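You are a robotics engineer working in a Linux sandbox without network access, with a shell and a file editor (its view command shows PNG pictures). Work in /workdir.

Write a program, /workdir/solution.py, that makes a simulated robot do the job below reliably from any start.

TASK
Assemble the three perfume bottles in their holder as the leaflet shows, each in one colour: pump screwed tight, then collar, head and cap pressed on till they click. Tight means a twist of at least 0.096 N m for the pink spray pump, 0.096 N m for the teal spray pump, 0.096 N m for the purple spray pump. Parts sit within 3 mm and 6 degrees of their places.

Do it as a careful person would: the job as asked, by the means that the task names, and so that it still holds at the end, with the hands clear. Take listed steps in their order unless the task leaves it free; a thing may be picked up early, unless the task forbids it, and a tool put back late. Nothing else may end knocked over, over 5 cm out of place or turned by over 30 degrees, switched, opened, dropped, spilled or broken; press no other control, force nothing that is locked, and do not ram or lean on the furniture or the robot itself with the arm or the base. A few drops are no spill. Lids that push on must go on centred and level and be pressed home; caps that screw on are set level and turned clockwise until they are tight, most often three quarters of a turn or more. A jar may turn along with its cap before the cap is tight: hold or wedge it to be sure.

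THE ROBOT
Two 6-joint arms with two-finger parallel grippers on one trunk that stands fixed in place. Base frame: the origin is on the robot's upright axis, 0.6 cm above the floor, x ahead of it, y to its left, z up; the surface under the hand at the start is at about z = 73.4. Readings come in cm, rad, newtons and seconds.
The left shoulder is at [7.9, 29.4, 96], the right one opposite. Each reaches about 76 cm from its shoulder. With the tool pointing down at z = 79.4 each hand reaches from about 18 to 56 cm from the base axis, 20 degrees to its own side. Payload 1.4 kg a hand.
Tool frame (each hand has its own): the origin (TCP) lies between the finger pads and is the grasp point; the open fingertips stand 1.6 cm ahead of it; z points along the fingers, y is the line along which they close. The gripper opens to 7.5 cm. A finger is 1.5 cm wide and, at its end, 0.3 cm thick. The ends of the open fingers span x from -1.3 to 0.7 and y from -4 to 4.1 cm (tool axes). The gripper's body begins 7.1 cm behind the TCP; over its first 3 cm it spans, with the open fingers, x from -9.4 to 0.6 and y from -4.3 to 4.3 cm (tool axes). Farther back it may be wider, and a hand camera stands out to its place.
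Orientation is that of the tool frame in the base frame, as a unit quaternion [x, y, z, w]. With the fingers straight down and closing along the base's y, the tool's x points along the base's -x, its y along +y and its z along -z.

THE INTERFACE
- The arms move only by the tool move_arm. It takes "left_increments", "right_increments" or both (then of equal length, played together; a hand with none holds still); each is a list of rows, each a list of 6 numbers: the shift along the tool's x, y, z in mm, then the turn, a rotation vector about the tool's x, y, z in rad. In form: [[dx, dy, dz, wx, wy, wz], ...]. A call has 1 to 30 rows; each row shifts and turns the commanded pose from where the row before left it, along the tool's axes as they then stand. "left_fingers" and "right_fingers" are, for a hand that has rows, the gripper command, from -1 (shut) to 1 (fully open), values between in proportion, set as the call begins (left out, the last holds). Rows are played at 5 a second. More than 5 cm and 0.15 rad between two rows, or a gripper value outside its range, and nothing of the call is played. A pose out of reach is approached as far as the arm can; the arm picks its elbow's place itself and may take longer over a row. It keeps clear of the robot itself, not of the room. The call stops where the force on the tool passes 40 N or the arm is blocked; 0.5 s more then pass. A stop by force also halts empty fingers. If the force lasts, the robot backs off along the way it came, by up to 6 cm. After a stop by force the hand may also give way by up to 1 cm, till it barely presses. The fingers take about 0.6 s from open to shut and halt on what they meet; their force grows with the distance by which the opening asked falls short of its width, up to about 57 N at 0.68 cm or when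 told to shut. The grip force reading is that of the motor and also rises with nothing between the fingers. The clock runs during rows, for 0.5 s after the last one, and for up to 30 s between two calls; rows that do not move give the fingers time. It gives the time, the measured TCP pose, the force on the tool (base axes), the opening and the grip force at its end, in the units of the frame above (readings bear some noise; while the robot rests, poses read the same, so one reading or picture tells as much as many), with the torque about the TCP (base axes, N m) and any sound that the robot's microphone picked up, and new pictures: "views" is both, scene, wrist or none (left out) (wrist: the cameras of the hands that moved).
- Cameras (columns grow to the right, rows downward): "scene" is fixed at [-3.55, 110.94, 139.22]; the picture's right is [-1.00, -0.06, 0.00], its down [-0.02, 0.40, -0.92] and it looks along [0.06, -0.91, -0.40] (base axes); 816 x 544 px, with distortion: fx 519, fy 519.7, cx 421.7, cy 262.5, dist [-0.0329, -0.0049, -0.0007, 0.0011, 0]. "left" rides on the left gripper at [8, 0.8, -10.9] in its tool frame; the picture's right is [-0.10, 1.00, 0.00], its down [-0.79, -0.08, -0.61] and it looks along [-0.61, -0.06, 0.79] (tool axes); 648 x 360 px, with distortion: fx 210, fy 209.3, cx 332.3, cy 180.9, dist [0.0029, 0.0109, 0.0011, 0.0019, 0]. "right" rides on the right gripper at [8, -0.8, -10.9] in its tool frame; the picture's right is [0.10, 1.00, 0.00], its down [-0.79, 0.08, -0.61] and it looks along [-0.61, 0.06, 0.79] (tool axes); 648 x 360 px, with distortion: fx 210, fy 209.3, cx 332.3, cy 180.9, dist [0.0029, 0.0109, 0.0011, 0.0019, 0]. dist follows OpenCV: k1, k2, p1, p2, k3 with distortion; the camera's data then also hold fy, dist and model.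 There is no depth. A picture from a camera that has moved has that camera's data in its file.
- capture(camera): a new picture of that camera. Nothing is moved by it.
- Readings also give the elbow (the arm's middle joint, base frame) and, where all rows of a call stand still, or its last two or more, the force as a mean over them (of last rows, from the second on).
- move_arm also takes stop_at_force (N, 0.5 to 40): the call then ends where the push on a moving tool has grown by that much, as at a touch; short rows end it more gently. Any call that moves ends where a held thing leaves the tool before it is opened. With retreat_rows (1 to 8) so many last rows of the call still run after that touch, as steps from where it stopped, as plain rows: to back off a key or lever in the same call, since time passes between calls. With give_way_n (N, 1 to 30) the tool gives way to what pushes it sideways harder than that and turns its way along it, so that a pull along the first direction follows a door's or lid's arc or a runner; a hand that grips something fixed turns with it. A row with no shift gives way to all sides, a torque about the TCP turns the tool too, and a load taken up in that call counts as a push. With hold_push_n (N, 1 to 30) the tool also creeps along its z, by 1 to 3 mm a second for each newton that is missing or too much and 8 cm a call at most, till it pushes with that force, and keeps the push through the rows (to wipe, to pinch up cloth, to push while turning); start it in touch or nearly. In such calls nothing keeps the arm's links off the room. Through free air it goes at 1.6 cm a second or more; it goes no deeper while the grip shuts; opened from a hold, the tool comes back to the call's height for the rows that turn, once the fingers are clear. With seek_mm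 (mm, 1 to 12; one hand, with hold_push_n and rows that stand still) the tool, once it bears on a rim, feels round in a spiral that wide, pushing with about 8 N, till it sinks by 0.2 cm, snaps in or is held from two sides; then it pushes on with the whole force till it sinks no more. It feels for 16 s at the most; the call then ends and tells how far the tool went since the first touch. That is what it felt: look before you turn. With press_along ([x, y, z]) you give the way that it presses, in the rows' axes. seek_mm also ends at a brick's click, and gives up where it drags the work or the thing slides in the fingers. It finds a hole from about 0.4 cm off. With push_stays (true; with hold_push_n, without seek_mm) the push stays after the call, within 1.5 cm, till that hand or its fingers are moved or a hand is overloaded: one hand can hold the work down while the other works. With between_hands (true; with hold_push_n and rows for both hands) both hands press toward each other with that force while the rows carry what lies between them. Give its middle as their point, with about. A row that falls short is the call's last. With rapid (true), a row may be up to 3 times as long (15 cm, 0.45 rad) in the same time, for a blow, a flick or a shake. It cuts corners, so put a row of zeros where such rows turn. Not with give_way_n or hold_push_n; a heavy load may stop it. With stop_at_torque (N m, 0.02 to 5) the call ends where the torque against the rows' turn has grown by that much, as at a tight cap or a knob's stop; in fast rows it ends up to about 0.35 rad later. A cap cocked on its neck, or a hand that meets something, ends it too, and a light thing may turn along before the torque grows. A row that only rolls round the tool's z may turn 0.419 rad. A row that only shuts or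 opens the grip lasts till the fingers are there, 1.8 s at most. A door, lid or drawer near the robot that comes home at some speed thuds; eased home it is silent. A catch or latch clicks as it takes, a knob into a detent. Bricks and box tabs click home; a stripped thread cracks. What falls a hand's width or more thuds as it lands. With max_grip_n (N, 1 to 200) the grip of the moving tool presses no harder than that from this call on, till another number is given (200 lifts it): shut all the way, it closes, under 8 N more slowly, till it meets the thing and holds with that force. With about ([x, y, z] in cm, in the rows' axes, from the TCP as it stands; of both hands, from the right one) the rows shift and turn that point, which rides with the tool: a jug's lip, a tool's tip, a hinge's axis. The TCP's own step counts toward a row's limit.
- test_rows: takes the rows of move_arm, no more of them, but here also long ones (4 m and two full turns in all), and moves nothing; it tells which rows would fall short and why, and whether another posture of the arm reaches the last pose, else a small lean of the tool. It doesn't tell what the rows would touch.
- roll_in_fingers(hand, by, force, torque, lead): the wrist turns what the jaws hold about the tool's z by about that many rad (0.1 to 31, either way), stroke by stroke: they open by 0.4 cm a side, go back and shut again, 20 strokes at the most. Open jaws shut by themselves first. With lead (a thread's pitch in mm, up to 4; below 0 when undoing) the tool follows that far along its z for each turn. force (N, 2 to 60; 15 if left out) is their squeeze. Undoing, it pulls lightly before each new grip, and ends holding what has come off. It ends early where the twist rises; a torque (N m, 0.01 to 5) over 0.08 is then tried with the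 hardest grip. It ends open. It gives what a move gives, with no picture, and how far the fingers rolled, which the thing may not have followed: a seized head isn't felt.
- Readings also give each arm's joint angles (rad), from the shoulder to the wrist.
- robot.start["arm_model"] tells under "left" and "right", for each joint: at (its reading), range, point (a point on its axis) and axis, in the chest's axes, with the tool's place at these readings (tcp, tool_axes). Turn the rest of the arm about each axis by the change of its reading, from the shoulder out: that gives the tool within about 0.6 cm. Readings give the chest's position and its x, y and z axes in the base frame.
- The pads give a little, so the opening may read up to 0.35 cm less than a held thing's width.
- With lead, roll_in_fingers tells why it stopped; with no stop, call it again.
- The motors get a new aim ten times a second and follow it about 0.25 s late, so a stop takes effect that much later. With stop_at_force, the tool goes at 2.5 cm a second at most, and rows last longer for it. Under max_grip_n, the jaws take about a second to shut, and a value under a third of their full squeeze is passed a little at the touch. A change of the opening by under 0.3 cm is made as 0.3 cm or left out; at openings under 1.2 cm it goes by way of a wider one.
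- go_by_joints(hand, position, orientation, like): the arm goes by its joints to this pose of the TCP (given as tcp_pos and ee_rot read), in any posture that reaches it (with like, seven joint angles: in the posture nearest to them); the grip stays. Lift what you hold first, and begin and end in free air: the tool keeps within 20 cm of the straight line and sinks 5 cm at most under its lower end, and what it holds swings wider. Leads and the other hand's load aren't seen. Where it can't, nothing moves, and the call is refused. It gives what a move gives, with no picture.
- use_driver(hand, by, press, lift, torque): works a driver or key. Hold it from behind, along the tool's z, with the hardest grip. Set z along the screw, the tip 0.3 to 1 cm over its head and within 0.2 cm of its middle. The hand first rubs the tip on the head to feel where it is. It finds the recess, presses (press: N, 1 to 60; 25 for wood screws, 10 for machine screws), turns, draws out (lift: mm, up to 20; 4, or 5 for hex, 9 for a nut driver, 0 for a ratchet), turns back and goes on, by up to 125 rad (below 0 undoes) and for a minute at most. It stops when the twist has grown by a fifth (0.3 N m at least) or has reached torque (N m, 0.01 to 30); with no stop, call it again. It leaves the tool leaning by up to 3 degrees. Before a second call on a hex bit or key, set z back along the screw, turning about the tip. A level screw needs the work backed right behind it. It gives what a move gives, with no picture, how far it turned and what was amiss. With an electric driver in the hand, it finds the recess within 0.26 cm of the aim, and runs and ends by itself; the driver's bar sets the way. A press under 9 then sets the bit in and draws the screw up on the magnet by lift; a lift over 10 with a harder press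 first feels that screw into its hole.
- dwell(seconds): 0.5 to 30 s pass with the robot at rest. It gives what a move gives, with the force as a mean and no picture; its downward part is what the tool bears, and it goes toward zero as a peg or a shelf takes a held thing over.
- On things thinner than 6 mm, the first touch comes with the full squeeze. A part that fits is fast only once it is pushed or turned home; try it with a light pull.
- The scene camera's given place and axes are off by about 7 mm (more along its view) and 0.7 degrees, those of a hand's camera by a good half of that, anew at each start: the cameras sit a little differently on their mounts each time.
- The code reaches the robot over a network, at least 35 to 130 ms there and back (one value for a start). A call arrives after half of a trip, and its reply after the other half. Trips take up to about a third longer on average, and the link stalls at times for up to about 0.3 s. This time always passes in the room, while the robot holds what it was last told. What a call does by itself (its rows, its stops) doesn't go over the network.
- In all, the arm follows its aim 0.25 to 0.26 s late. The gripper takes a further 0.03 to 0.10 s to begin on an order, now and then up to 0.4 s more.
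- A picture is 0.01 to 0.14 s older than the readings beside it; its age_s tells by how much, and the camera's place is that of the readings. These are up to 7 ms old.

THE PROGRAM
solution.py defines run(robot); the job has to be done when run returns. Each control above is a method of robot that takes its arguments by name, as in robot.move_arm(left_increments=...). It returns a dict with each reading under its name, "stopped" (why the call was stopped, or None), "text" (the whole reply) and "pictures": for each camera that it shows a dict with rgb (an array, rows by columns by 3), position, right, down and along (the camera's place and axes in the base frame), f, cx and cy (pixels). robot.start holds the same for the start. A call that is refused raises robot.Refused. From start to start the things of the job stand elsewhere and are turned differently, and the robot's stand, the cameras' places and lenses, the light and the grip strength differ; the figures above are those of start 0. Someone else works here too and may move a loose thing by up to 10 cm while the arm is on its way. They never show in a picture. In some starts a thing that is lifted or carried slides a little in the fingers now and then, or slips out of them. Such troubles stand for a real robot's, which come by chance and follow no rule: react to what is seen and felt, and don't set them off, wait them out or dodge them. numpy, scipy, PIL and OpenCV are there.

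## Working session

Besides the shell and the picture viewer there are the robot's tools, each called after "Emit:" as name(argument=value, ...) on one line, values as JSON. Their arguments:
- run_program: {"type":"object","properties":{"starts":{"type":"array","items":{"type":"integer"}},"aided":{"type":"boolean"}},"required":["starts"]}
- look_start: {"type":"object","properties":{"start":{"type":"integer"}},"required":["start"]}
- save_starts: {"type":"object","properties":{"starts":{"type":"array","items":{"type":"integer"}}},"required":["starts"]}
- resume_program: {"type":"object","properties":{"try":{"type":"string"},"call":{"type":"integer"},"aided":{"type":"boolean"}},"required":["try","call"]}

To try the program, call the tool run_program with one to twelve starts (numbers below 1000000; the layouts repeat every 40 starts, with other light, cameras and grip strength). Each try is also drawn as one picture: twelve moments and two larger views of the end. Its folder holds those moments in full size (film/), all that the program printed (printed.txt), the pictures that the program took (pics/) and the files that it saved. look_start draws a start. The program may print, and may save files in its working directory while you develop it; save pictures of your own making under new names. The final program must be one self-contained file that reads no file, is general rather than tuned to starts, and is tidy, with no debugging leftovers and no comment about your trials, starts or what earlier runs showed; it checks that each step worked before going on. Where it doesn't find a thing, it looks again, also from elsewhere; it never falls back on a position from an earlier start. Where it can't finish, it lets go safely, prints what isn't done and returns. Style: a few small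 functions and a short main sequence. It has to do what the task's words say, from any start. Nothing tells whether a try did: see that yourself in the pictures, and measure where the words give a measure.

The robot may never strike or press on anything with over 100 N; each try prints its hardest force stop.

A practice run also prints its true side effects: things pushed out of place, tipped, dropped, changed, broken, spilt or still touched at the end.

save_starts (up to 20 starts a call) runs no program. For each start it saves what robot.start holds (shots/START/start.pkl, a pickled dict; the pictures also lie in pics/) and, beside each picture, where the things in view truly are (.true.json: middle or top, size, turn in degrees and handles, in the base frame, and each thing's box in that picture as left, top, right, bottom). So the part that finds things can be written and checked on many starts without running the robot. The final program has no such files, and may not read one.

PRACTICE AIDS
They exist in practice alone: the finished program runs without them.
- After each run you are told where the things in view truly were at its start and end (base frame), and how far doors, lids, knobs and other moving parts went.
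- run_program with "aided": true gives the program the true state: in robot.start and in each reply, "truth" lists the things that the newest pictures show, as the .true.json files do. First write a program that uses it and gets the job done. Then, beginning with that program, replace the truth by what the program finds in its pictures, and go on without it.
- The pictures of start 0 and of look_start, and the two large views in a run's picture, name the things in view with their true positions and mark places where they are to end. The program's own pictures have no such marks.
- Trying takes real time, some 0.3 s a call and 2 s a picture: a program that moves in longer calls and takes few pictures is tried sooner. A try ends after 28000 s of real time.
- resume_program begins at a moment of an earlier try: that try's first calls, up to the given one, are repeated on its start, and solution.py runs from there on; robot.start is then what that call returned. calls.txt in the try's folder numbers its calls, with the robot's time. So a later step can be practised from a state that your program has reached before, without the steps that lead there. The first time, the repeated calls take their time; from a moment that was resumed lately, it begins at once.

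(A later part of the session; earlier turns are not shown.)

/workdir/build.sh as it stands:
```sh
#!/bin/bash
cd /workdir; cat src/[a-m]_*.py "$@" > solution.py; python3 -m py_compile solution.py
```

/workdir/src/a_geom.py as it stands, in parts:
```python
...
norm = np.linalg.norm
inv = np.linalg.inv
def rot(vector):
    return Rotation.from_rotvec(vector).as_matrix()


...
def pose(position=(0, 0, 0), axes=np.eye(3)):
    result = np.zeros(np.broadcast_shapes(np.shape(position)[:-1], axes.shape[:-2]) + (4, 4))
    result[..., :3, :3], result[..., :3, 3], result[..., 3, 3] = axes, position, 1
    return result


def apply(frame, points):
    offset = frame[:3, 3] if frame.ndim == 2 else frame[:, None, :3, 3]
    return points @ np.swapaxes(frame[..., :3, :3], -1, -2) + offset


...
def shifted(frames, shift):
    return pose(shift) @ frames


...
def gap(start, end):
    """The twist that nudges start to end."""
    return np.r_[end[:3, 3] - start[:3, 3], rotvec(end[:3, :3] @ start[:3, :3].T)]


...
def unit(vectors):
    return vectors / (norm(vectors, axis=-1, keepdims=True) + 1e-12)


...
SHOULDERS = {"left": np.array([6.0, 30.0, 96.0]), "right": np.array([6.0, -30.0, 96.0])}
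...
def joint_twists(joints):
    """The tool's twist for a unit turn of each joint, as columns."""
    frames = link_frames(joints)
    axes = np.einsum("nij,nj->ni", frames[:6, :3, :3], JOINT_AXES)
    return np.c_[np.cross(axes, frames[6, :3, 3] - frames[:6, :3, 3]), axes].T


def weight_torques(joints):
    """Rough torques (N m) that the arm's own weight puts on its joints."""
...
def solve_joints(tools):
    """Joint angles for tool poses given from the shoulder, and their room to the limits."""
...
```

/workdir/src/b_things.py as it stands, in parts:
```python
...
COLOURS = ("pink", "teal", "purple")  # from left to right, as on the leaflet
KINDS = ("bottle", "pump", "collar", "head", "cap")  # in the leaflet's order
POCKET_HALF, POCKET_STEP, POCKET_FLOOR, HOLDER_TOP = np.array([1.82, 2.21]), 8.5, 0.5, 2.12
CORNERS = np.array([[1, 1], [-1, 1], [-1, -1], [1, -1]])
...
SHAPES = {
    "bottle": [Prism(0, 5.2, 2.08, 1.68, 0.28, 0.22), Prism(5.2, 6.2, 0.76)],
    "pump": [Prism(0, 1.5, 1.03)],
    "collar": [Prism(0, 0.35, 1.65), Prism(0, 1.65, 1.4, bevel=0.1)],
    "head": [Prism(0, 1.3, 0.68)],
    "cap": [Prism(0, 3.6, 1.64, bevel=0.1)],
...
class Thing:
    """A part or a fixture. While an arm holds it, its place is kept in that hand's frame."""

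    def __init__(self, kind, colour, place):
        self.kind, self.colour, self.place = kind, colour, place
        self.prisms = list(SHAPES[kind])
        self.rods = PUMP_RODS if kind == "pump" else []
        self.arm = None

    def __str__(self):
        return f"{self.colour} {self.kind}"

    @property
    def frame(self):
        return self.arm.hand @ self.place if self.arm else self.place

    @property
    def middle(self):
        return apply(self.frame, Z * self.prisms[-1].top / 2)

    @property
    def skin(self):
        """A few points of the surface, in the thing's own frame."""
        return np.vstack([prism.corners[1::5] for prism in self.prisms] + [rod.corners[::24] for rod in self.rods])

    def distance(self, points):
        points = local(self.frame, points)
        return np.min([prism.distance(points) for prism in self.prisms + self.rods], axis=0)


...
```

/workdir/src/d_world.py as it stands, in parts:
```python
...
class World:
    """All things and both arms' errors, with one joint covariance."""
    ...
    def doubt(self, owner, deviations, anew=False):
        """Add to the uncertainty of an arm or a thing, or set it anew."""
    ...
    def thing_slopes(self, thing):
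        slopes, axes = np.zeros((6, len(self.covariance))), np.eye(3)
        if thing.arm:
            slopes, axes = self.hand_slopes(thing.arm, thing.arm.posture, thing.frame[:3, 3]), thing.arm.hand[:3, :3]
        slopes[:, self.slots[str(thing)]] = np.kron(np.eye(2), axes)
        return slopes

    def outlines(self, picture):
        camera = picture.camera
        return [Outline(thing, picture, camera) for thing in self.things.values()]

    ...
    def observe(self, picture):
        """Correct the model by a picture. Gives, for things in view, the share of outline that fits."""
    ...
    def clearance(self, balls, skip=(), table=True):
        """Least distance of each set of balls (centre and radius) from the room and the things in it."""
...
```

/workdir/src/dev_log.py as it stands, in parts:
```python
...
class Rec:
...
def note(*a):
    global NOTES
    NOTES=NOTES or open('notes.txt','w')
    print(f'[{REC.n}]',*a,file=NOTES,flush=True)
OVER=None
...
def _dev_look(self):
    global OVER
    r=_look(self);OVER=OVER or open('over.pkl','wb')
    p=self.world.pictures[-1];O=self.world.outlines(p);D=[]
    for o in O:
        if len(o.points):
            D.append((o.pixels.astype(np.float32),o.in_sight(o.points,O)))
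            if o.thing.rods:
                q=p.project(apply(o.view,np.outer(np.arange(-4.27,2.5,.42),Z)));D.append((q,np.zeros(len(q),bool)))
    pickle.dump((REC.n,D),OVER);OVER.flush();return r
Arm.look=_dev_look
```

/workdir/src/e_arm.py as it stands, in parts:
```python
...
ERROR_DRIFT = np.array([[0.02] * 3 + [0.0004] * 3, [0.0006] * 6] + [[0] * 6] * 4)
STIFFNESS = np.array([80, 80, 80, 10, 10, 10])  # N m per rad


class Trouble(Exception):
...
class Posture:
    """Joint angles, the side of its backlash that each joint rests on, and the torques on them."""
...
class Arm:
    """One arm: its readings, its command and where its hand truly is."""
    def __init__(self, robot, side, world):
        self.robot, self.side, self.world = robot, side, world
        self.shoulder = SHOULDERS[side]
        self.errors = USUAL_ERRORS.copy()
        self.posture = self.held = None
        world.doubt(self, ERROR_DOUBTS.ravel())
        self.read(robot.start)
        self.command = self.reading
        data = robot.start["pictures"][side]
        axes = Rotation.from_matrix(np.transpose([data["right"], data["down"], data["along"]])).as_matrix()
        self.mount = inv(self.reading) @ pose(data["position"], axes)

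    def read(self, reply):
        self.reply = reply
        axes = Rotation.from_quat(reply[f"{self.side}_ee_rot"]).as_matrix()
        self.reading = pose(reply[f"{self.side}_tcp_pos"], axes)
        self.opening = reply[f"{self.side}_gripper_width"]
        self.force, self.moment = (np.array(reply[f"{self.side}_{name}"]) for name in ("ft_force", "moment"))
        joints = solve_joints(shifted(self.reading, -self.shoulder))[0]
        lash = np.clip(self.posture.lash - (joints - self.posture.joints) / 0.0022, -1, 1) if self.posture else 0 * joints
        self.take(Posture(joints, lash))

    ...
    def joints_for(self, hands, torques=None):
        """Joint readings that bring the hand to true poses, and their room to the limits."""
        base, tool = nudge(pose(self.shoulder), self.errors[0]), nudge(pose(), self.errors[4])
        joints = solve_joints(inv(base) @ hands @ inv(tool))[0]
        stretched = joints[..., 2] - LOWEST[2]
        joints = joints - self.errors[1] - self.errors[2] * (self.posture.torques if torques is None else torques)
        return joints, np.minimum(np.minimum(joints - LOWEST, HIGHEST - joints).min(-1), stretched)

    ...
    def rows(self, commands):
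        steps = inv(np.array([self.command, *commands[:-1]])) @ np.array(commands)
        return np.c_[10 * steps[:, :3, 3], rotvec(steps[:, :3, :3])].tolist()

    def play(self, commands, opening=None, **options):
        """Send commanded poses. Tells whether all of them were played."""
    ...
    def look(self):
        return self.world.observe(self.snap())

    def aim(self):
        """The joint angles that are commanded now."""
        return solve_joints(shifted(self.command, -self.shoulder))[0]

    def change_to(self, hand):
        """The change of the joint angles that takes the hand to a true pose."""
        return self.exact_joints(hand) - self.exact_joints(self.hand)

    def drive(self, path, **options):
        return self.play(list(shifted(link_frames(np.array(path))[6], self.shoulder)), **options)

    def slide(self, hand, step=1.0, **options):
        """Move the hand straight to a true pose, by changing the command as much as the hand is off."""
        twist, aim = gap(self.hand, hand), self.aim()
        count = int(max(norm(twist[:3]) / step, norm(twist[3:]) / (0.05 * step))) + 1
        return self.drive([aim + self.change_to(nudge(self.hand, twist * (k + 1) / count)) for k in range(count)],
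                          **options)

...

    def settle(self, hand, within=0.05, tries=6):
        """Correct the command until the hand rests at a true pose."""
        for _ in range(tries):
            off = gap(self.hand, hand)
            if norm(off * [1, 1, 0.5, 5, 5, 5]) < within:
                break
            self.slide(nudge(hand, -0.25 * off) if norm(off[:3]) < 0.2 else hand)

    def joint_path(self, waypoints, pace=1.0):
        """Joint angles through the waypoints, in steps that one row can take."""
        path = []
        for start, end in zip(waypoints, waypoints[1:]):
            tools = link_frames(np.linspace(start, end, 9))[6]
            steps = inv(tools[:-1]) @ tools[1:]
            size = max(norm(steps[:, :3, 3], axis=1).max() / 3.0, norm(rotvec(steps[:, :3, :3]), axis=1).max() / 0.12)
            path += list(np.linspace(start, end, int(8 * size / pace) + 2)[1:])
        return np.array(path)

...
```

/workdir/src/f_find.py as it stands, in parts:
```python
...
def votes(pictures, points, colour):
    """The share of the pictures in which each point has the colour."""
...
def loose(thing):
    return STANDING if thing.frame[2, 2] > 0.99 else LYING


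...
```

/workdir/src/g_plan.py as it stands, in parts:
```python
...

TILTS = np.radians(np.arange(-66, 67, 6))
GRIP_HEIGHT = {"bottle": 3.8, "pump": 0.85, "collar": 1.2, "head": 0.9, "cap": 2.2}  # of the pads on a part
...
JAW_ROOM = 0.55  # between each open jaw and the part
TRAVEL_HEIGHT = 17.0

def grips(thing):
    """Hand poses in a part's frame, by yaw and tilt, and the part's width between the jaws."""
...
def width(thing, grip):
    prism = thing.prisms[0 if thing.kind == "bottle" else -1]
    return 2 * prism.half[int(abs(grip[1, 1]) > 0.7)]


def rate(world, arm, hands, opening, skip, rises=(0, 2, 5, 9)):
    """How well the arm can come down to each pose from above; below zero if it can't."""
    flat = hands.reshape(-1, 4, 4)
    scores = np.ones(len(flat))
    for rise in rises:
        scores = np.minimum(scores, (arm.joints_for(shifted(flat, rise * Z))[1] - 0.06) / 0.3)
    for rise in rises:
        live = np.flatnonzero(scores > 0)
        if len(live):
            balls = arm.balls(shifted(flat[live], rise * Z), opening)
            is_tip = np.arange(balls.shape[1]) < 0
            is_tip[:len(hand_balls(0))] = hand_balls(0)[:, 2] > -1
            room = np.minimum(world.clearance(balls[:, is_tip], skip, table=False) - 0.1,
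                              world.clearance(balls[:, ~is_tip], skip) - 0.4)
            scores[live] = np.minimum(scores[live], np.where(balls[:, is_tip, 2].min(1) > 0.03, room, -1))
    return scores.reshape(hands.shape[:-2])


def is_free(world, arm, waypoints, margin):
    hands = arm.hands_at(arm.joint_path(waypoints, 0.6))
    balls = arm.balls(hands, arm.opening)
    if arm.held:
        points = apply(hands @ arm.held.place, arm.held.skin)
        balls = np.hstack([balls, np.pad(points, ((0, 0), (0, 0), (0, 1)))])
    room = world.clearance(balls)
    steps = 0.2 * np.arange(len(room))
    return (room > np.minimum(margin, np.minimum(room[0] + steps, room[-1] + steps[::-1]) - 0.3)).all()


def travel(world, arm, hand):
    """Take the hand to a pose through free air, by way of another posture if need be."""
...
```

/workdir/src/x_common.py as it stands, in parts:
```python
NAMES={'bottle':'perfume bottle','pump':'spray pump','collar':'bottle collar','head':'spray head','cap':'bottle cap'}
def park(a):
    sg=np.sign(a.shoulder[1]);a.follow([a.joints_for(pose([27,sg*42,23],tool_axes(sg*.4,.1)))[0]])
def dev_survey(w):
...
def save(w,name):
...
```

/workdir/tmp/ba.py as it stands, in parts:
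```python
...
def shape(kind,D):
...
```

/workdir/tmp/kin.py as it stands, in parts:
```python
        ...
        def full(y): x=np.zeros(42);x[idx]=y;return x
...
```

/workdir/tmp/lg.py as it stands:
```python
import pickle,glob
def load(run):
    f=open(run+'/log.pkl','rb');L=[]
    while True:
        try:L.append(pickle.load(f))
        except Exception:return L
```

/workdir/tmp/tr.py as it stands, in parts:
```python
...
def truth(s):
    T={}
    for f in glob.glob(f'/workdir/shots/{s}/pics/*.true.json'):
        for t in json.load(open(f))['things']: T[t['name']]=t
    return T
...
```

```bash
cd /workdir/tmp && cat > fr.py <<'E'
from rp import *
def series(run,side):
    L=load(run);sh=SHOULDERS[side];o=L[0][2]
    rd=lambda o:pose(o[side+'_tcp_pos'],Rotation.from_quat(o[side+'_ee_rot']).as_matrix())
    C=rd(o);out=[]
    for n,(nm,k,o) in enumerate(L[1:],1):
        if side+'_increments' not in k or nm!='move_arm':continue
        for r in k[side+'_increments']:C=C@pose(np.array(r[:3])/10,rot(r[3:]))
        if o['stopped'] or 'out of reach' in o['text']:C=rd(o)
        q=solve_joints(shifted(rd(o),-sh))[0];qc=solve_joints(shifted(C,-sh))[0]
        out.append((n,q,qc,joint_twists(q).T@np.r_[np.array(o[side+'_ft_force'])/100,o[side+'_moment']],weight_torques(q),np.array(o[side+'_joint angles'])))
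    return out
if __name__=='__main__':
  S=series('/workdir/runs/009_start2','right');np.set_printoptions(precision=0)
  for a,b in zip(S,S[1:]):
    if b[0]>200 and b[0]<240 and abs(b[2]-a[2]).max()>1e-5:print(b[0],'dcmd',np.round((b[2]-a[2])*1000).astype(int),'moved',np.round((b[1]-a[1])*1000).astype(int),'lag',np.round((b[2]-b[1])*1000).astype(int),'g',np.round(b[4][1:5],1).tolist())
E
python3 fr.py | tr -s ' '
```

```text
202 dcmd [204 269 207 104 292 595] moved [207 267 192 104 291 604] lag [2 4 1 7 1 3] g [5.5, 3.8, -0.6, -0.1]
204 dcmd [ -1 239 123 -355 3 -1] moved [ 0 235 125 -350 5 4] lag [ 0 6 -3 1 -1 -4] g [6.1, 2.6, -0.6, -0.1]
206 dcmd [-19 129 -15 -90 10 -24] moved [-22 123 -18 -81 6 -20] lag [ -1 9 -1 -11 3 -6] g [6.5, 2.2, -0.6, -0.1]
208 dcmd [ 20 29 -10 -7 -24 32] moved [ 10 27 -1 -17 -14 20] lag [ 9 12 -10 -1 -8 6] g [6.5, 2.0, -0.7, -0.1]
209 dcmd [ 14 78 -11 -65 -13 13] moved [ 15 85 -14 -67 -12 7] lag [ 7 5 -7 1 -8 12] g [6.7, 1.7, -0.7, -0.1]
211 dcmd [ 6 5 -3 0 -7 15] moved [ 5 1 -5 0 -12 22] lag [ 8 9 -6 1 -3 5] g [6.8, 1.8, -0.7, -0.1]
212 dcmd [ 2 4 0 0 2 -1] moved [ 1 4 -3 4 0 -2] lag [ 8 9 -2 -3 -2 5] g [6.8, 1.8, -0.7, -0.1]
213 dcmd [ 1 1 3 -3 1 0] moved [-2 0 1 -1 2 0] lag [11 10 0 -5 -3 4] g [6.8, 1.8, -0.7, -0.1]
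214 dcmd [ 1 1 2 -2 1 -1] moved [ 4 2 -2 2 -3 0] lag [ 7 9 5 -9 1 3] g [6.8, 1.8, -0.7, -0.1]
215 dcmd [-1 -1 4 -4 2 -1] moved [0 0 0 0 0 0] lag [ 6 9 9 -12 2 2] g [6.8, 1.8, -0.7, -0.1]
216 dcmd [-2 -1 4 -3 2 -1] moved [-2 -2 3 -3 1 0] lag [ 6 10 10 -12 3 1] g [6.8, 1.7, -0.7, -0.1]
220 dcmd [ 3 -429 -135 565 2 3] moved [ 4 -426 -111 542 3 5] lag [ -1 7 -24 17 -6 -6] g [5.7, 3.6, -0.7, -0.1]
222 dcmd [ 1087 -418 507 -1619 -675 -271] moved [ 1087 -405 475 -1592 -685 -270] lag [ -1 -6 8 -10 4 -7] g [4.2, 5.2, 1.1, 0.1]
224 dcmd [ 7 91 76 -169 -3 -9] moved [ 2 84 80 -173 2 -6] lag [ 5 2 3 -4 -3 -8] g [4.4, 4.7, 1.1, 0.1]
226 dcmd [ 7 69 21 -81 -8 -3] moved [ 14 70 18 -75 -17 -3] lag [-2 0 5 -9 5 -8] g [4.6, 4.4, 1.1, 0.1]
228 dcmd [-5 -2 5 -8 6 0] moved [ -3 -1 13 -24 2 -1] lag [-5 -1 -4 7 9 -6] g [4.5, 4.3, 1.1, 0.1]
229 dcmd [-6 -2 -5 10 6 1] moved [-5 0 -1 15 7 1] lag [-5 -2 -7 2 8 -6] g [4.5, 4.3, 1.1, 0.1]
230 dcmd [-4 -2 -5 -1 2 0] moved [-4 2 -9 -1 3 -1] lag [-4 -6 -4 2 7 -5] g [4.6, 4.4, 1.1, 0.1]
231 dcmd [ 0 -3 3 0 0 1] moved [ 1 -2 0 4 0 1] lag [-4 -8 -1 -1 7 -5] g [4.6, 4.4, 1.1, 0.1]
232 dcmd [ 0 -2 3 -3 0 0] moved [ 2 -3 -1 2 -3 0] lag [-6 -7 3 -6 9 -6] g [4.6, 4.4, 1.1, 0.1]
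233 dcmd [ 0 0 3 -4 1 0] moved [ 0 1 -2 -3 -1 1] lag [-6 -8 8 -8 10 -7] g [4.6, 4.4, 1.1, 0.1]
235 dcmd [ 0 7 10 -16 -1 0] moved [ 0 -1 12 -17 2 -1] lag [-5 0 6 -6 7 -5] g [4.5, 4.4, 1.2, 0.1]
236 dcmd [ 0 8 -1 1 -1 1] moved [ 2 11 -1 -5 -5 0] lag [-7 -3 5 -1 11 -5] g [4.6, 4.3, 1.1, 0.1]
237 dcmd [ 0 46 16 -61 2 0] moved [ -6 33 11 -81 -1 -6] lag [-1 11 10 19 15 1] g [4.7, 4.2, 1.2, 0.1]
239 dcmd [ 4 85 26 -71 2 6] moved [ 5 76 21 -118 -20 1] lag [-2 18 15 65 34 5] g [4.9, 3.8, 1.2, 0.1]
```

```bash
cd /workdir && cat > src/x_exp3.py <<'E'
def run(robot):
    global REC
    REC=robot=Rec(robot)
    import sys;sys.path.insert(0,'/workdir/tmp')
    s=dict(robot.start);s['pictures']={k:robot.capture(camera=k)['pictures'][k] for k in SHOULDERS};robot.start=s
    w=World(robot);a=w.arms[1]
    def go(d,n=1):
        q0=a.posture.joints;c0=a.aim()
        a.play([shifted(a.command,np.array(d)*(k+1)/n) for k in range(n)]);note(d,a.reading[:3,3],np.round((a.aim()-c0)*1000),np.round((a.aim()-a.posture.joints)*1000),a.force)
    note(robot.test_rows(right_increments=a.rows([shifted(a.command,-Z*k) for k in range(1,6)]))['text'][-400:])
    go([1.2,-3.5,0],3)
    for i in range(4):go([0,0,-1],3)
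    for i in range(4):go([0,0,1],3)
    for i in range(8):go([0,0,-.3],2)
E
./build.sh src/dev_log.py src/x_common.py src/x_exp3.py
```

```text
(no output)
```

Emit:
resume_program(try="009_start2", call=236)

```text
start 2: the program ran to its end; ended at 331 s after 20 calls; force stops 0; side effects: per pump purple is still touched; picture: runs/010_start2/film.png
truly, at the start (base frame, cm): pink perfume bottle middle [22.6, 12.3, 77.3], turned -91.0 degrees; teal perfume bottle middle [28.0, 37.2, 77.3], turned 146.0 degrees; purple perfume bottle middle [41.5, 36.4, 77.3], turned -109.0 degrees; pink spray pump middle [27.8, -4.5, 75.2], turned 5.0 degrees; pink bottle collar middle [19.5, -4.2, 75.0], turned 81.0 degrees; pink spray head middle [30.9, 29.3, 74.8], turned 42.0 degrees; pink bottle cap middle [39.2, 17.6, 76.0], turned -38.0 degrees; teal spray pump middle [24.1, -13.1, 75.2], turned -94.0 degrees; teal bottle collar middle [28.6, 6.4, 75.0], turned 91.0 degrees; teal spray head middle [22.4, 20.9, 74.8], turned -130.0 degrees; teal bottle cap middle [43.3, 7.0, 76.0], turned -157.0 degrees; purple spray pump middle [22.7, -26.8, 75.2], turned -49.0 degrees; purple bottle collar middle [43.0, -16.1, 75.0], turned 101.0 degrees; purple spray head middle [38.1, 25.5, 74.8], turned -20.0 degrees; purple bottle cap middle [43.0, 1.4, 76.0], turned -9.0 degrees; perfume bottles leaflet middle [62.0, -6.1, 87.4], turned -96.0 degrees
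truly, at the end (base frame, cm): pink perfume bottle middle [36.7, 9.4, 77.9], turned -93.0 degrees; teal perfume bottle middle [36.2, 0.8, 77.9], turned 87.0 degrees; purple perfume bottle middle [35.8, -7.6, 77.9], turned -93.0 degrees; pink spray pump middle [27.8, -4.5, 75.2], turned 5.0 degrees; pink spray head middle [30.9, 29.3, 74.8], turned 42.0 degrees; pink bottle cap middle [39.2, 17.6, 76.0], turned -38.0 degrees; teal spray pump middle [24.1, -13.1, 75.2], turned -94.0 degrees; teal bottle collar middle [28.6, 6.4, 75.0], turned 91.0 degrees; teal spray head middle [22.4, 20.9, 74.8], turned -130.0 degrees; teal bottle cap middle [43.3, 7.0, 76.0], turned -157.0 degrees; purple spray pump middle [37.3, -11.0, 82.1], turned -163.0 degrees; purple bottle collar middle [43.0, -16.1, 75.0], turned 101.0 degrees; purple spray head middle [38.1, 25.5, 74.8], turned -20.0 degrees; purple bottle cap middle [43.0, 1.4, 76.0], turned -9.0 degrees; pink gift box lid flap middle [35.4, 45.4, 74.3], turned to 0.0 degrees (shut 90.0, open 0.0); perfume bottles leaflet middle [62.0, -6.1, 87.4], turned -96.0 degrees
truly, parts that move: pink gift box lid flap turns from 90 (shut) to 0 (open) degrees: 0 at the start, 0 to 0 on the way, 0 at the end; pink gift box right lid wing turns from 90 (shut) to 0 (open) degrees: 0 at the start, 0 to 0 on the way, 0 at the end
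```

```bash
cd /workdir && cat runs/010*/notes.txt | tr -s ' '
```

```text
[3] every row is in reach
[4] [1.2, -3.5, 0] [ 36.22 -10.79 86.82] [-138. -52. 63. -37. 118. -76.] [ -2. -13. 2. 4. 1. 1.] [2.1 1.2 1. ]
[5] [0, 0, -1] [ 36.33 -10.91 86.18] [ 0. 49. 16. -65. 0. 0.] [ 3. 1. 2. -4. -1. 3.] [-0.3 1.1 1.6]
[6] [0, 0, -1] [ 36.24 -10.96 85.11] [ 0. 53. 13. -66. 0. 0.] [ 3. 1. -3. 1. -1. 2.] [0.5 0.7 1.7]
[7] [0, 0, -1] [ 36.23 -10.88 84.3 ] [ 0. 56. 11. -67. 0. 0.] [ 0. 10. 0. -10. 1. 3.] [0.7 0. 1.5]
[8] [0, 0, -1] [ 36.36 -10.85 83.07] [ 0. 59. 9. -67. 0. 0.] [ 3. -7. 3. 4. -2. 4.] [-0.6 0.3 2.7]
[9] [0, 0, 1] [ 36.1 -11.01 83.77] [ 0. -59. -9. 67. 0. 0.] [ 2. -10. -6. 9. -2. 3.] [ 0.9 0.4 -1.8]
[10] [0, 0, 1] [ 36.06 -11.01 84.94] [ 0. -56. -11. 67. 0. 0.] [ 2. -0. -9. 5. -4. 6.] [ 0.8 0. -2.7]
[11] [0, 0, 1] [ 36.07 -11.09 85.73] [ 0. -53. -13. 66. 0. 0.] [ 3. -9. -12. 15. -1. 3.] [-0.3 0.1 -1. ]
[12] [0, 0, 1] [ 36.18 -11.03 86.82] [ 0. -49. -16. 65. 0. 0.] [ 4. -7. -6. 9. -2. 3.] [ 0. 1. -2.5]
[13] [0, 0, -0.3] [ 36.23 -10.89 86.91] [ 0. 14. 5. -19. 0. 0.] [ 1. 5. -3. 1. -1. 4.] [ 0.6 -0.3 1.4]
[14] [0, 0, -0.3] [ 36.21 -10.9 86.58] [ 0. 15. 5. -19. 0. 0.] [ 2. 5. -3. -1. -4. 5.] [0.4 0.1 3.6]
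[15] [0, 0, -0.3] [ 36.25 -10.89 86.32] [ 0. 15. 4. -20. 0. 0.] [ 3. 5. -1. -3. -4. 5.] [ 0.3 -0.4 0.9]
[16] [0, 0, -0.3] [ 36.26 -10.98 85.98] [ 0. 15. 4. -20. 0. 0.] [ 4. 6. 1. -9. -1. 5.] [-1.6 -0.7 1.1]
[17] [0, 0, -0.3] [ 36.23 -10.88 85.82] [ 0. 16. 4. -20. 0. 0.] [ 2. 11. 0. -10. -4. 5.] [0.2 0.4 1. ]
[18] [0, 0, -0.3] [ 36.19 -10.88 85.36] [ 0. 16. 4. -20. 0. 0.] [ 1. 4. -3. 1. -3. 4.] [-0.5 -0.8 1.2]
[19] [0, 0, -0.3] [ 36.28 -10.93 84.93] [ 0. 16. 4. -20. 0. 0.] [ 2. -4. 0. 1. -0. 4.] [-1.6 -0.8 1.8]
[20] [0, 0, -0.3] [ 36.3 -10.91 84.84] [ 0. 17. 3. -20. 0. 0.] [ 3. 6. 2. -8. -1. 2.] [0.7 0.2 0.9]
```

```bash
cd /workdir && export OMP_NUM_THREADS=1 && python3 - <<'E'
p='src/d_world.py';s=open(p).read()
s=s.replace('''    def outlines(self, picture):''','''    def hand_over(self, thing, arm):
        """From now on the thing rides with this arm's hand or, given None, rests where it is."""
        slot, before = self.slots[str(thing)], self.thing_slopes(thing)
        thing.place, thing.arm = inv(arm.hand) @ thing.frame if arm else thing.frame, arm
        after, change = self.thing_slopes(thing), np.eye(len(self.covariance))
        change[slot] += after[:, slot].T @ (before - after)
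        self.covariance = change @ self.covariance @ change.T

    def outlines(self, picture):''')
open(p,'w').write(s)
p='src/e_arm.py';s=open(p).read()
s=s.replace('self.posture = self.held = None','self.posture = None')
s=s.replace('''    def read(self, reply):''','''    @property
    def held(self):
        return next((thing for thing in self.world.things.values() if thing.arm is self), None)

    def read(self, reply):''')
a=s.index('    def settle');b=s.index('    def joint_path')
s=s[:a]+'''    def settle(self, hand, within=0.06, tries=4):
        """Correct the command until the hand rests at a true pose; a fading quiver eases the joints' friction."""
        for _ in range(tries):
            self.drive(self.aim() + self.change_to(hand) + QUIVER)
            if norm(gap(self.hand, hand) * [1, 1, 0.5, 3, 3, 3]) < within:
                break

'''+s[b:]
s=s.replace('''# N m per rad
''','''# N m per rad
QUIVER = np.outer(np.linspace(1, 0, 10) * (-1) ** np.arange(10), [0.006, 0.007, 0.007, 0.01, 0.01, 0.01])
''')
open(p,'w').write(s)
p='src/g_plan.py';s=open(p).read()
s=s.replace('np.arange(-66, 67, 6)','np.arange(-132, 133, 6)').replace('TRAVEL_HEIGHT = 17.0','HOVER = 9.0  # the hand comes down on its work from this far above')
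s=s.replace('rises=(0, 2, 5, 9)','rises=(0, 2, 5, HOVER)')
s=s.replace('''    scores = np.ones(len(flat))
''','''    scores = np.where((np.abs(flat[:, 2, 1]) < 0.15) & (flat[:, 2, 2] < -0.3), 1.0, -1.0)
''')
s=s.replace('''    return scores.reshape(hands.shape[:-2])
''','''    joints = np.abs(arm.joints_for(flat)[0])
    ease = 2 * np.sqrt(np.abs(scores)) - 1.5 * flat[:, 2, 2] - 0.3 * joints[:, 4] - 0.1 * joints[:, 5]
    return np.where(scores > 0, ease, -np.inf).reshape(hands.shape[:-2])
''').replace("below zero if it can't","minus infinity if it can't")
s=s.replace('''def is_free(''','''def levelled(thing):
    """The part's frame, spun so that level jaws can take it even where it lies on its side."""
    frame = thing.frame
    if thing.kind == "bottle" or abs(frame[2, 2]) > 0.95:
        return frame
    across = unit(np.cross(Z, frame[:3, 2]))
    return pose(frame[:3, 3], np.c_[np.cross(across, frame[:3, 2]), across, frame[:3, 2]])


class Holds:
    """For a part at some place: the best grip and its score, by arm and by the way it sits in the hand."""

    def __init__(self, world, thing, frame, skip=(), only=None):
        choices = grips(thing)
        choices = choices.reshape(2, -1, 4, 4) if thing.kind == "bottle" else choices
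        widths = np.array([width(thing, grip) for grip in choices[0]])
        scores = np.full((len(world.arms), *choices.shape[:2]), -np.inf)
        for (index, arm), size in itertools.product(enumerate(world.arms), set(widths)):
            some = (widths == size) & (only is None or np.isfinite(only.scores[index]))
            if some.any():
                scores[index][:, some] = rate(world, arm, frame @ choices[:, some], size + 2 * JAW_ROOM, [thing, *skip])
        self.frame, self.scores = frame, scores.max(1)
        self.grips = choices[scores.argmax(1), np.arange(len(widths))]


class Move:
    """The best way for one arm to take a part from one place to another."""

    def __init__(self, world, source, target):
        scores = source.scores + target.scores
        best = np.unravel_index(scores.argmax(), scores.shape)
        self.score, self.arm, self.target = scores[best], world.arms[best[0]], target.frame
        self.grip, self.spin = source.grips[best], target.grips[best] @ inv(source.grips[best])


def free_places(world, thing):
    """Places on the bare table where a part could be put down, the roomiest first."""
    holder = world.things["pale", "holder"].frame
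    points = apply(holder, np.array(list(itertools.product(range(-20, 13, 2), range(-16, 30, 2), [0.0]))))
    room = world.clearance(np.pad(points + Z, ((0, 0), (0, 1)))[:, None], [thing], table=False)
    bare = votes(world.pictures, points[:, None] + 2 * SHAPES["cap"][0].corners[:32:4], "wooden").min(1) > 0.3
    worth = np.minimum(room, 8) - 0.15 * norm(points - [33, 0, 0], axis=1)
    usable = bare & (room > 3.5)
    points = points[usable][np.argsort(-worth[usable])]
    while len(points):
        for turn in rot(np.outer(np.arange({"bottle": 4, "pump": 8}.get(thing.kind, 1)) * np.pi / 4, Z)):
            place = pose(points[0], turn) @ (pose([0.9, 0, 1.03], rot(Y * np.pi / 2)) if thing.rods else pose())
            if world.clearance(np.pad(apply(place, thing.skin), ((0, 0), (0, 1))), [thing], table=False) > 1.5:
                yield place
        points = points[norm(points - points[0], axis=1) > 5]


def plan_detour(world, thing, source, target):
    """The best move to a place on the table from which the part can go on to its target, and their score."""
    best, most = None, -np.inf
    for count, place in enumerate(free_places(world, thing)):
        first = Move(world, source, Holds(world, thing, place, only=source))
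        onward = Move(world, Holds(world, thing, place, only=target), target)
        score = first.score + max(onward.score, -10) - 7.5
        if score > most:
            best, most = first, score
        if count > 24 and most > 0:
            break
    return best, most


def is_free(''')
open(p,'w').write(s)
E
cat > src/h_handle.py <<'E'


# ---------------------------------------------------------------- handling

GRIP_FORCE = 25
NUDGED = np.array([0.15, 0.15, 0.02, 0.01, 0.01, 0.04])  # doubt about a part that the jaws have just met or left


def track(world, arm, thing, deviations):
    """Look at a part that may have moved. Gives the share of its outline that fits, or None if it is hidden."""
    world.doubt(str(thing), deviations)
    share = arm.look().get(thing)
    if share is not None and share < 0.5:
        world.doubt(str(thing), 3 * np.asarray(deviations))
        share = world.observe(world.pictures[-1]).get(thing)
    return share


def pick(world, arm, thing, grip):
    """Take a part and lift it."""
    def above(height):
        return shifted(thing.frame @ grip, height * Z)

    travel(world, arm, above(HOVER))
    track(world, arm, thing, 0.2 * loose(thing))
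    arm.slide(above(4), 2, opening=width(thing, grip) + 2 * JAW_ROOM)
    arm.look()
    arm.settle(above(3), 0.15)
    arm.slide(above(0.5))
    arm.look()
    arm.settle(above(0), 0.1)
    arm.look()
    arm.play([arm.command] * 6, opening=0, max_grip_n=GRIP_FORCE)
    track(world, arm, thing, NUDGED)
    world.hand_over(thing, arm)
    arm.slide(shifted(arm.hand, HOVER * Z), 2)
    track(world, arm, thing, [0.02, 0.02, 0.02, 0.01, 0.02, 0.01])


def release(world, arm, thing):
    world.hand_over(thing, None)
    arm.play([arm.command] * 3, opening=arm.opening + 2 * JAW_ROOM)
    track(world, arm, thing, NUDGED + [0, 0, 0.1, 0, 0, 0])
    arm.slide(shifted(arm.hand, 4 * Z), 1.5)
    arm.look()
    arm.slide(shifted(arm.hand, (HOVER - 4) * Z), 2.5)
    arm.look()
E
python3 - <<'E'
p='/workdir/src/dev_log.py';s=open(p).read()
s=s.replace("pickle.dump((REC.n,D),OVER);OVER.flush();return r","pickle.dump((REC.n,D),OVER);OVER.flush()\n    low={str(k):round(float(v),2) for k,v in r.items() if v<.5 and norm(k.middle-self.hand[:3,3])<15}\n    if low:note('low',low)\n    return r")
open(p,'w').write(s)
p='/workdir/src/x_common.py';s=open(p).read()
s+='''
def restore(robot,path):
    d=pickle.load(open(path,'rb'));w=World.__new__(World);w.covariance=d['cov'];w.pictures=[];w.arms=[];w.things={}
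    for x in d['arms']:
        a=Arm.__new__(Arm);a.__dict__.update(x);a.world=w;a.robot=robot;a.posture=Posture(x['pj'],x['pl']);w.arms.append(a)
    A={a.side:a for a in w.arms};w.slots={A.get(k,k):v for k,v in d['slots'].items()}
    for k,c,pl,ar in d['things']:t=Thing(k,c,pl);t.arm=A.get(ar);w.things[c,k]=t
    return w
SEAT={'bottle':0,'pump':5.25,'collar':5.2,'head':7.1,'cap':5.55}
def target(w,t):
    if t.kind=='bottle':
        return w.things['pale','holder'].frame@pose([0,POCKET_STEP*(1-COLOURS.index(t.colour)),POCKET_FLOOR],rot(Z*np.pi/2))
    return pose(w.things[t.colour,'bottle'].frame[:3]@[0,0,SEAT[t.kind],1])
def tru(t):
    x=REC.truth[t.colour+' '+NAMES[t.kind]];b=REC.truth[t.colour+' perfume bottle']
    return f"T {np.array(x['centre'][:2])-b['centre'][:2]} top {x['foot_top_z'][1]-b['foot_top_z'][0]:.1f} yaw {x['yaw']} tilt {x['tilt']} btilt {b['tilt']}"
'''
open(p,'w').write(s)
E
sed -i 's/8.5, 0.5, 2.12/8.5, 0.58, 2.12/' src/b_things.py
cat > src/x_exp2.py <<'E'
def run(robot):
    global REC
    REC=robot=Rec(robot)
    w=World(robot);dev_survey(w)
    for k in KINDS[:2]:
      for c in COLOURS:
       for _ in range(3):
        t=w.things[c,k];t.place=levelled(t);t0=time.time()
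        own=[w.things[c,x] for x in KINDS[:KINDS.index(k)]]
        S,T=Holds(w,t,t.frame),Holds(w,t,target(w,t),own);m=Move(w,S,T);final=True
        if m.score<4:
            m2,sc=plan_detour(w,t,S,T);note('detour',m.score,sc)
            if sc>m.score:m=m2;final=False
        if not np.isfinite(m.score):break
        a=m.arm;note('PLAN',t,m.score,a.side,final,m.target[:3,3],'tilt',np.degrees(np.arctan2(m.grip[2,0],-m.grip[2,2])),time.time()-t0)
        for o in w.arms:
            if o is not a and abs(o.hand[1,3])<40:park(o)
        pick(w,a,t,m.grip)
        tg=lambda:(target(w,t) if final else m.target)@m.spin
        goal=lambda z:shifted(tg()@inv(t.place),z*Z)
        travel(w,a,goal(HOVER));a.look()
        top={'bottle':2.1,'pump':5.8}[k] if final else 1
        a.slide(goal(top+.5),2);a.look();a.settle(goal(top));a.look();a.settle(goal(top-.2));note('off',gap(a.hand,goal(0)),'inhand',gap(inv(m.grip),t.place))
        for z in {'bottle':[1,0,-.3],'pump':[4.5,3,2.4,1.8,1.3,.9,.6,.3,0,-.3]}[k] if final else [0,-.2]:
            a.slide(goal(z),.5);w.doubt(str(t),[.01,.01,.01,.003,.01,.003]);a.look();note(z,gap(tg(),t.frame),a.force,tru(t))
            if a.force[2]>5:break
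        a.play([a.reading]);release(w,a,t);note('final',gap(tg(),t.frame),tru(t))
        if final:break
    save(w,'end')
E
./build.sh src/dev_log.py src/x_common.py src/x_exp2.py
```

```text
(no output)
```

Emit:
run_program(starts=[2], aided=true)

```text
start 2: the program crashed; ended at 420 s after 246 calls; force stops 0; side effects: per pump pink is still touched; picture: runs/011_start2/film.png
truly, at the start (base frame, cm): pink perfume bottle middle [22.6, 12.3, 77.3], turned -91.0 degrees; teal perfume bottle middle [28.0, 37.2, 77.3], turned 146.0 degrees; purple perfume bottle middle [41.5, 36.4, 77.3], turned -109.0 degrees; pink spray pump middle [27.8, -4.5, 75.2], turned 5.0 degrees; pink bottle collar middle [19.5, -4.2, 75.0], turned 81.0 degrees; pink spray head middle [30.9, 29.3, 74.8], turned 42.0 degrees; pink bottle cap middle [39.2, 17.6, 76.0], turned -38.0 degrees; teal spray pump middle [24.1, -13.1, 75.2], turned -94.0 degrees; teal bottle collar middle [28.6, 6.4, 75.0], turned 91.0 degrees; teal spray head middle [22.4, 20.9, 74.8], turned -130.0 degrees; teal bottle cap middle [43.3, 7.0, 76.0], turned -157.0 degrees; purple spray pump middle [22.7, -26.8, 75.2], turned -49.0 degrees; purple bottle collar middle [43.0, -16.1, 75.0], turned 101.0 degrees; purple spray head middle [38.1, 25.5, 74.8], turned -20.0 degrees; purple bottle cap middle [43.0, 1.4, 76.0], turned -9.0 degrees; perfume bottles leaflet middle [62.0, -6.1, 87.4], turned -96.0 degrees
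truly, at the end (base frame, cm): pink perfume bottle middle [35.7, 9.4, 77.8], turned -93.0 degrees; teal perfume bottle middle [36.2, 0.9, 77.9], turned 87.0 degrees; purple perfume bottle middle [35.9, -7.7, 77.9], turned -93.0 degrees; pink spray pump middle [37.4, 8.9, 82.1], turned -173.0 degrees; pink spray head middle [30.9, 29.3, 74.8], turned 42.0 degrees; pink bottle cap middle [39.2, 17.6, 76.0], turned -38.0 degrees; teal spray pump middle [24.1, -13.1, 75.2], turned -94.0 degrees; teal bottle collar middle [28.6, 6.4, 75.0], turned 91.0 degrees; teal spray head middle [22.4, 20.9, 74.8], turned -130.0 degrees; teal bottle cap middle [43.3, 7.0, 76.0], turned -157.0 degrees; purple spray pump middle [22.7, -26.8, 75.2], turned -49.0 degrees; purple bottle collar middle [43.0, -16.1, 75.0], turned 101.0 degrees; purple spray head middle [38.1, 25.5, 74.8], turned -20.0 degrees; purple bottle cap middle [43.0, 1.4, 76.0], turned -9.0 degrees; perfume bottles leaflet middle [62.0, -6.1, 87.4], turned -96.0 degrees; pink blusher middle [26.6, -64.8, 74.6], turned -93.0 degrees
truly, parts that move: pink gift box lid flap turns from 90 (shut) to 0 (open) degrees: 0 at the start, 0 to 0 on the way, 0 at the end; pink gift box right lid wing turns from 90 (shut) to 0 (open) degrees: 0 at the start, 0 to 0 on the way, 0 at the end; pink gift box left lid wing turns from 90 (shut) to 0 (open) degrees: 0 at the start, 0 to 0 on the way, 0 at the end; pink gift box lid turns from 90 (shut) to 0 (open) degrees: -0 at the start, -0 to -0 on the way, -0 at the end
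Traceback (most recent call last):
  File "solution.py", line 1258, in run
    a.play([a.reading]);release(w,a,t);note('final',gap(tg(),t.frame),tru(t))
    ~~~~~~^^^^^^^^^^^^^
  File "solution.py", line 745, in play
    self.read(self.robot.move_arm(**{f"{self.side}_increments": self.rows(part)}, **options))
              ~~~~~~~~~~~~~~~~~~~^^^^^^^^^^^^^^^^^^^^^^^^^^^^^^^^^^^^^^^^^^^^^^^^^^^^^^^^^^^
  File "solution.py", line 1163, in call
    o=getattr(s._r,name)(**k);s.n+=1;pickle.dump((name,k,o),s.f);s.f.flush()
Refused: row 1 steps farther than a row can; nothing moved
```

```bash
cd /workdir && cat runs/011_start2/notes.txt | tr -s ' ' | cut -c1-200
```

```text
[36] PLAN pink bottle 6.839433859957209 left True [36.25 9.25 0.56] tilt 0.0 0.11680054664611816
[64] off [-0.05 0.08 -2.06 0. 0. 0. ] inhand [-0.07 -0. 0.03 0. -0.03 -0. ]
[66] 1 [ 0.31 -0.17 1.67 -0.01 -0.01 0. ] [-0.3 -0.1 2.2] T [0. 0.] top 6.3 yaw -93.0 tilt 2 btilt 2
[68] 0 [ 0.32 -0.12 1.6 -0. -0.01 0. ] [-0.2 -0.4 9.7] T [0. 0.] top 6.3 yaw -93.0 tilt 1 btilt 1
[73] low {'pink bottle': 0.01}
[75] low {'pink bottle': 0.02}
[75] final [-0.12 -0.04 1.5 -0.01 -0.03 -0. ] T [0. 0.] top 5.9 yaw -93.0 tilt 62 btilt 62
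[75] PLAN teal bottle 6.828217966645458 left True [35.81 0.77 0.58] tilt -6.000000000000001 0.0900111198425293
[95] low {'pink bottle': 0.01}
[97] low {'pink bottle': 0.0}
[102] low {'pink bottle': 0.02}
[106] off [-0.05 -0.02 -2.21 0. -0. -0. ] inhand [-0.02 -0.01 -0.07 0. -0.02 -0. ]
[108] low {'pink bottle': 0.0}
[108] 1 [ 0.21 -0.11 1.35 -0.01 0. 0.01] [-0.2 -0.2 0.4] T [0. 0.] top 6.3 yaw 88.0 tilt 1 btilt 1
[110] low {'pink bottle': 0.01}
[110] 0 [ 0.11 0.03 0.1 -0. -0. 0. ] [-1.2 -0.7 -0.6] T [0. 0.] top 6.2 yaw 87.0 tilt 1 btilt 1
[112] low {'pink bottle': 0.01}
[112] -0.3 [ 0.11 0.02 0.01 -0. -0. 0. ] [ 1.2 -0.1 2.2] T [0. 0.] top 6.2 yaw 87.0 tilt 1 btilt 1
[115] low {'pink bottle': 0.01}
[117] low {'pink bottle': 0.02}
[119] low {'pink bottle': 0.03}
[119] final [-0. 0.04 -0.01 -0. -0.01 0. ] T [0. 0.] top 6.2 yaw 87.0 tilt 0 btilt 0
[119] PLAN purple bottle 6.7331317757232 left True [35.38 -7.7 0.57] tilt -12.0 0.08975720405578613
[146] off [ 0.11 -0.17 -1.69 -0. -0. -0. ] inhand [-0.14 -0.01 -0.21 0. -0.04 0. ]
[148] 1 [ 0.09 0.02 1.62 -0.01 -0.01 0. ] [-2.9 2.6 -1.2] T [0. 0.] top 6.4 yaw -92.0 tilt 2 btilt 2
[150] 0 [ 0.13 -0.05 0.07 0. 0. 0. ] [0.1 0.7 0. ] T [0. 0.] top 6.3 yaw -92.0 tilt 3 btilt 3
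[152] -0.3 [ 0.13 -0.04 0.05 -0. 0. 0. ] [ 1.9 -2.7 2.8] T [0. 0.] top 6.3 yaw -92.0 tilt 2 btilt 2
[159] final [-0.02 0.01 -0.02 -0. -0. -0.01] T [0. 0.] top 6.2 yaw -93.0 tilt 0 btilt 0
[159] detour -inf 4.036153966401606
[159] PLAN pink pump 5.99172705799347 left False [31.48 21.71 1.05] tilt -96.00000000000001 0.8819553852081299
[161] low {'teal bottle': 0.45}
[168] low {'purple bottle': 0.17}
[173] low {'purple bottle': 0.3}
[179] low {'pink bottle': 0.02}
[181] low {'pink bottle': 0.0}
[186] low {'pink bottle': 0.0}
[189] off [ 0.02 0.02 -0.74 0. -0. -0. ] inhand [ 0.08 -0.01 0.36 -0.02 -0.01 0. ]
[191] low {'pink bottle': 0.0}
[191] 0 [ 0.22 -0.03 0.02 -0. -0. 0. ] [-0.9 -0.7 1. ] T [-4.2 11.6] top 1.7 yaw -41.0 tilt 91 btilt 62
[193] low {'pink bottle': 0.0}
[193] -0.2 [ 0.18 -0.03 -0.03 -0. -0. 0. ] [ 0.7 -0.2 2.3] T [-4.3 11.6] top 1.7 yaw -43.0 tilt 90 btilt 62
[196] low {'pink bottle': 0.0}
[198] low {'pink bottle': 0.03}
[200] low {'pink bottle': 0.02}
[200] final [ 0.24 -0.12 -0.08 0.02 -0.03 0.01] T [-4.2 11.5] top 1.7 yaw -50.0 tilt 89 btilt 62
[200] PLAN pink pump 5.68382955254421 left True [36. 9.29 7.33] tilt -59.99999999999999 0.24047589302062988
[202] low {'pink bottle': 0.08, 'pink head': 0.31}
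[204] low {'pink bottle': 0.04}
[208] low {'pink bottle': 0.03}
[212] low {'pink bottle': 0.07, 'purple head': 0.07}
[214] low {'pink bottle': 0.07}
[216] low {'pink bottle': 0.07}
[218] low {'pink bottle': 0.0}
[220] low {'pink bottle': 0.0}
[225] low {'pink bottle': 0.02}
[229] off [ 0.15 -0.03 -5.33 -0.01 -0.01 0. ] inhand [-0.06 -0.02 0.02 0.01 0. -0.01]
[231] low {'pink bottle': 0.03}
[231] 4.5 [ 0.15 -0.26 5.01 -0.01 -0.01 -0. ] [-0.5 -0.9 0.4] T [ 0.9 -0.3] top 14.1 yaw -174.0 tilt 1 btilt 62
[233] low {'pink bottle': 0.08}
[233] 3 [0.03 0.14 2.94 0. 0. 0. ] [ 0.7 -0.6 1.2] T [0.7 0.1] top 12.0 yaw -174.0 tilt 1 btilt 62
[235] low {'pale holder': 0.45, 'pink bottle': 0.06}
[235] 2.4 [ 0.06 0.05 2.37 -0. 0. 0. ] [-0.3 0.1 0.6] T [0.8 0. ] top 11.5 yaw -174.0 tilt 1 btilt 62
[237] low {'pink bottle': 0.08}
[237] 1.8 [ 0.21 -0.06 2.08 -0.01 -0.01 0. ] [0.5 0.4 1.3] T [ 1. -0.1] top 11.2 yaw -174.0 tilt 0 btilt 62
[239] low {'pink bottle': 0.06}
[239] 1.3 [ 0.4 -0.19 1.94 -0.01 -0.02 0.01] [-0.3 2. 2.7] T [ 1.2 -0.2] top 11.1 yaw -173.0 tilt 1 btilt 62
[241] low {'pink bottle': 0.1}
[241] 0.9 [ 0.6 -0.3 1.75 -0.02 -0.03 0.01] [ 0.1 -0.3 2.9] T [ 1.4 -0.3] top 11.0 yaw -173.0 tilt 2 btilt 58
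[243] low {'pale holder': 0.43, 'pink bottle': 0.09}
[243] 0.6 [ 0.73 -0.37 1.64 -0.02 -0.04 0.01] [0. 0.7 4.4] T [ 1.5 -0.4] top 10.9 yaw -173.0 tilt 2 btilt 58
[245] low {'pale holder': 0.45, 'pink bottle': 0.08}
[245] 0.3 [ 0.86 -0.44 1.52 -0.03 -0.05 0.01] [0.1 0. 6.3] T [ 1.7 -0.5] top 10.8 yaw -173.0 tilt 3 btilt 58
```

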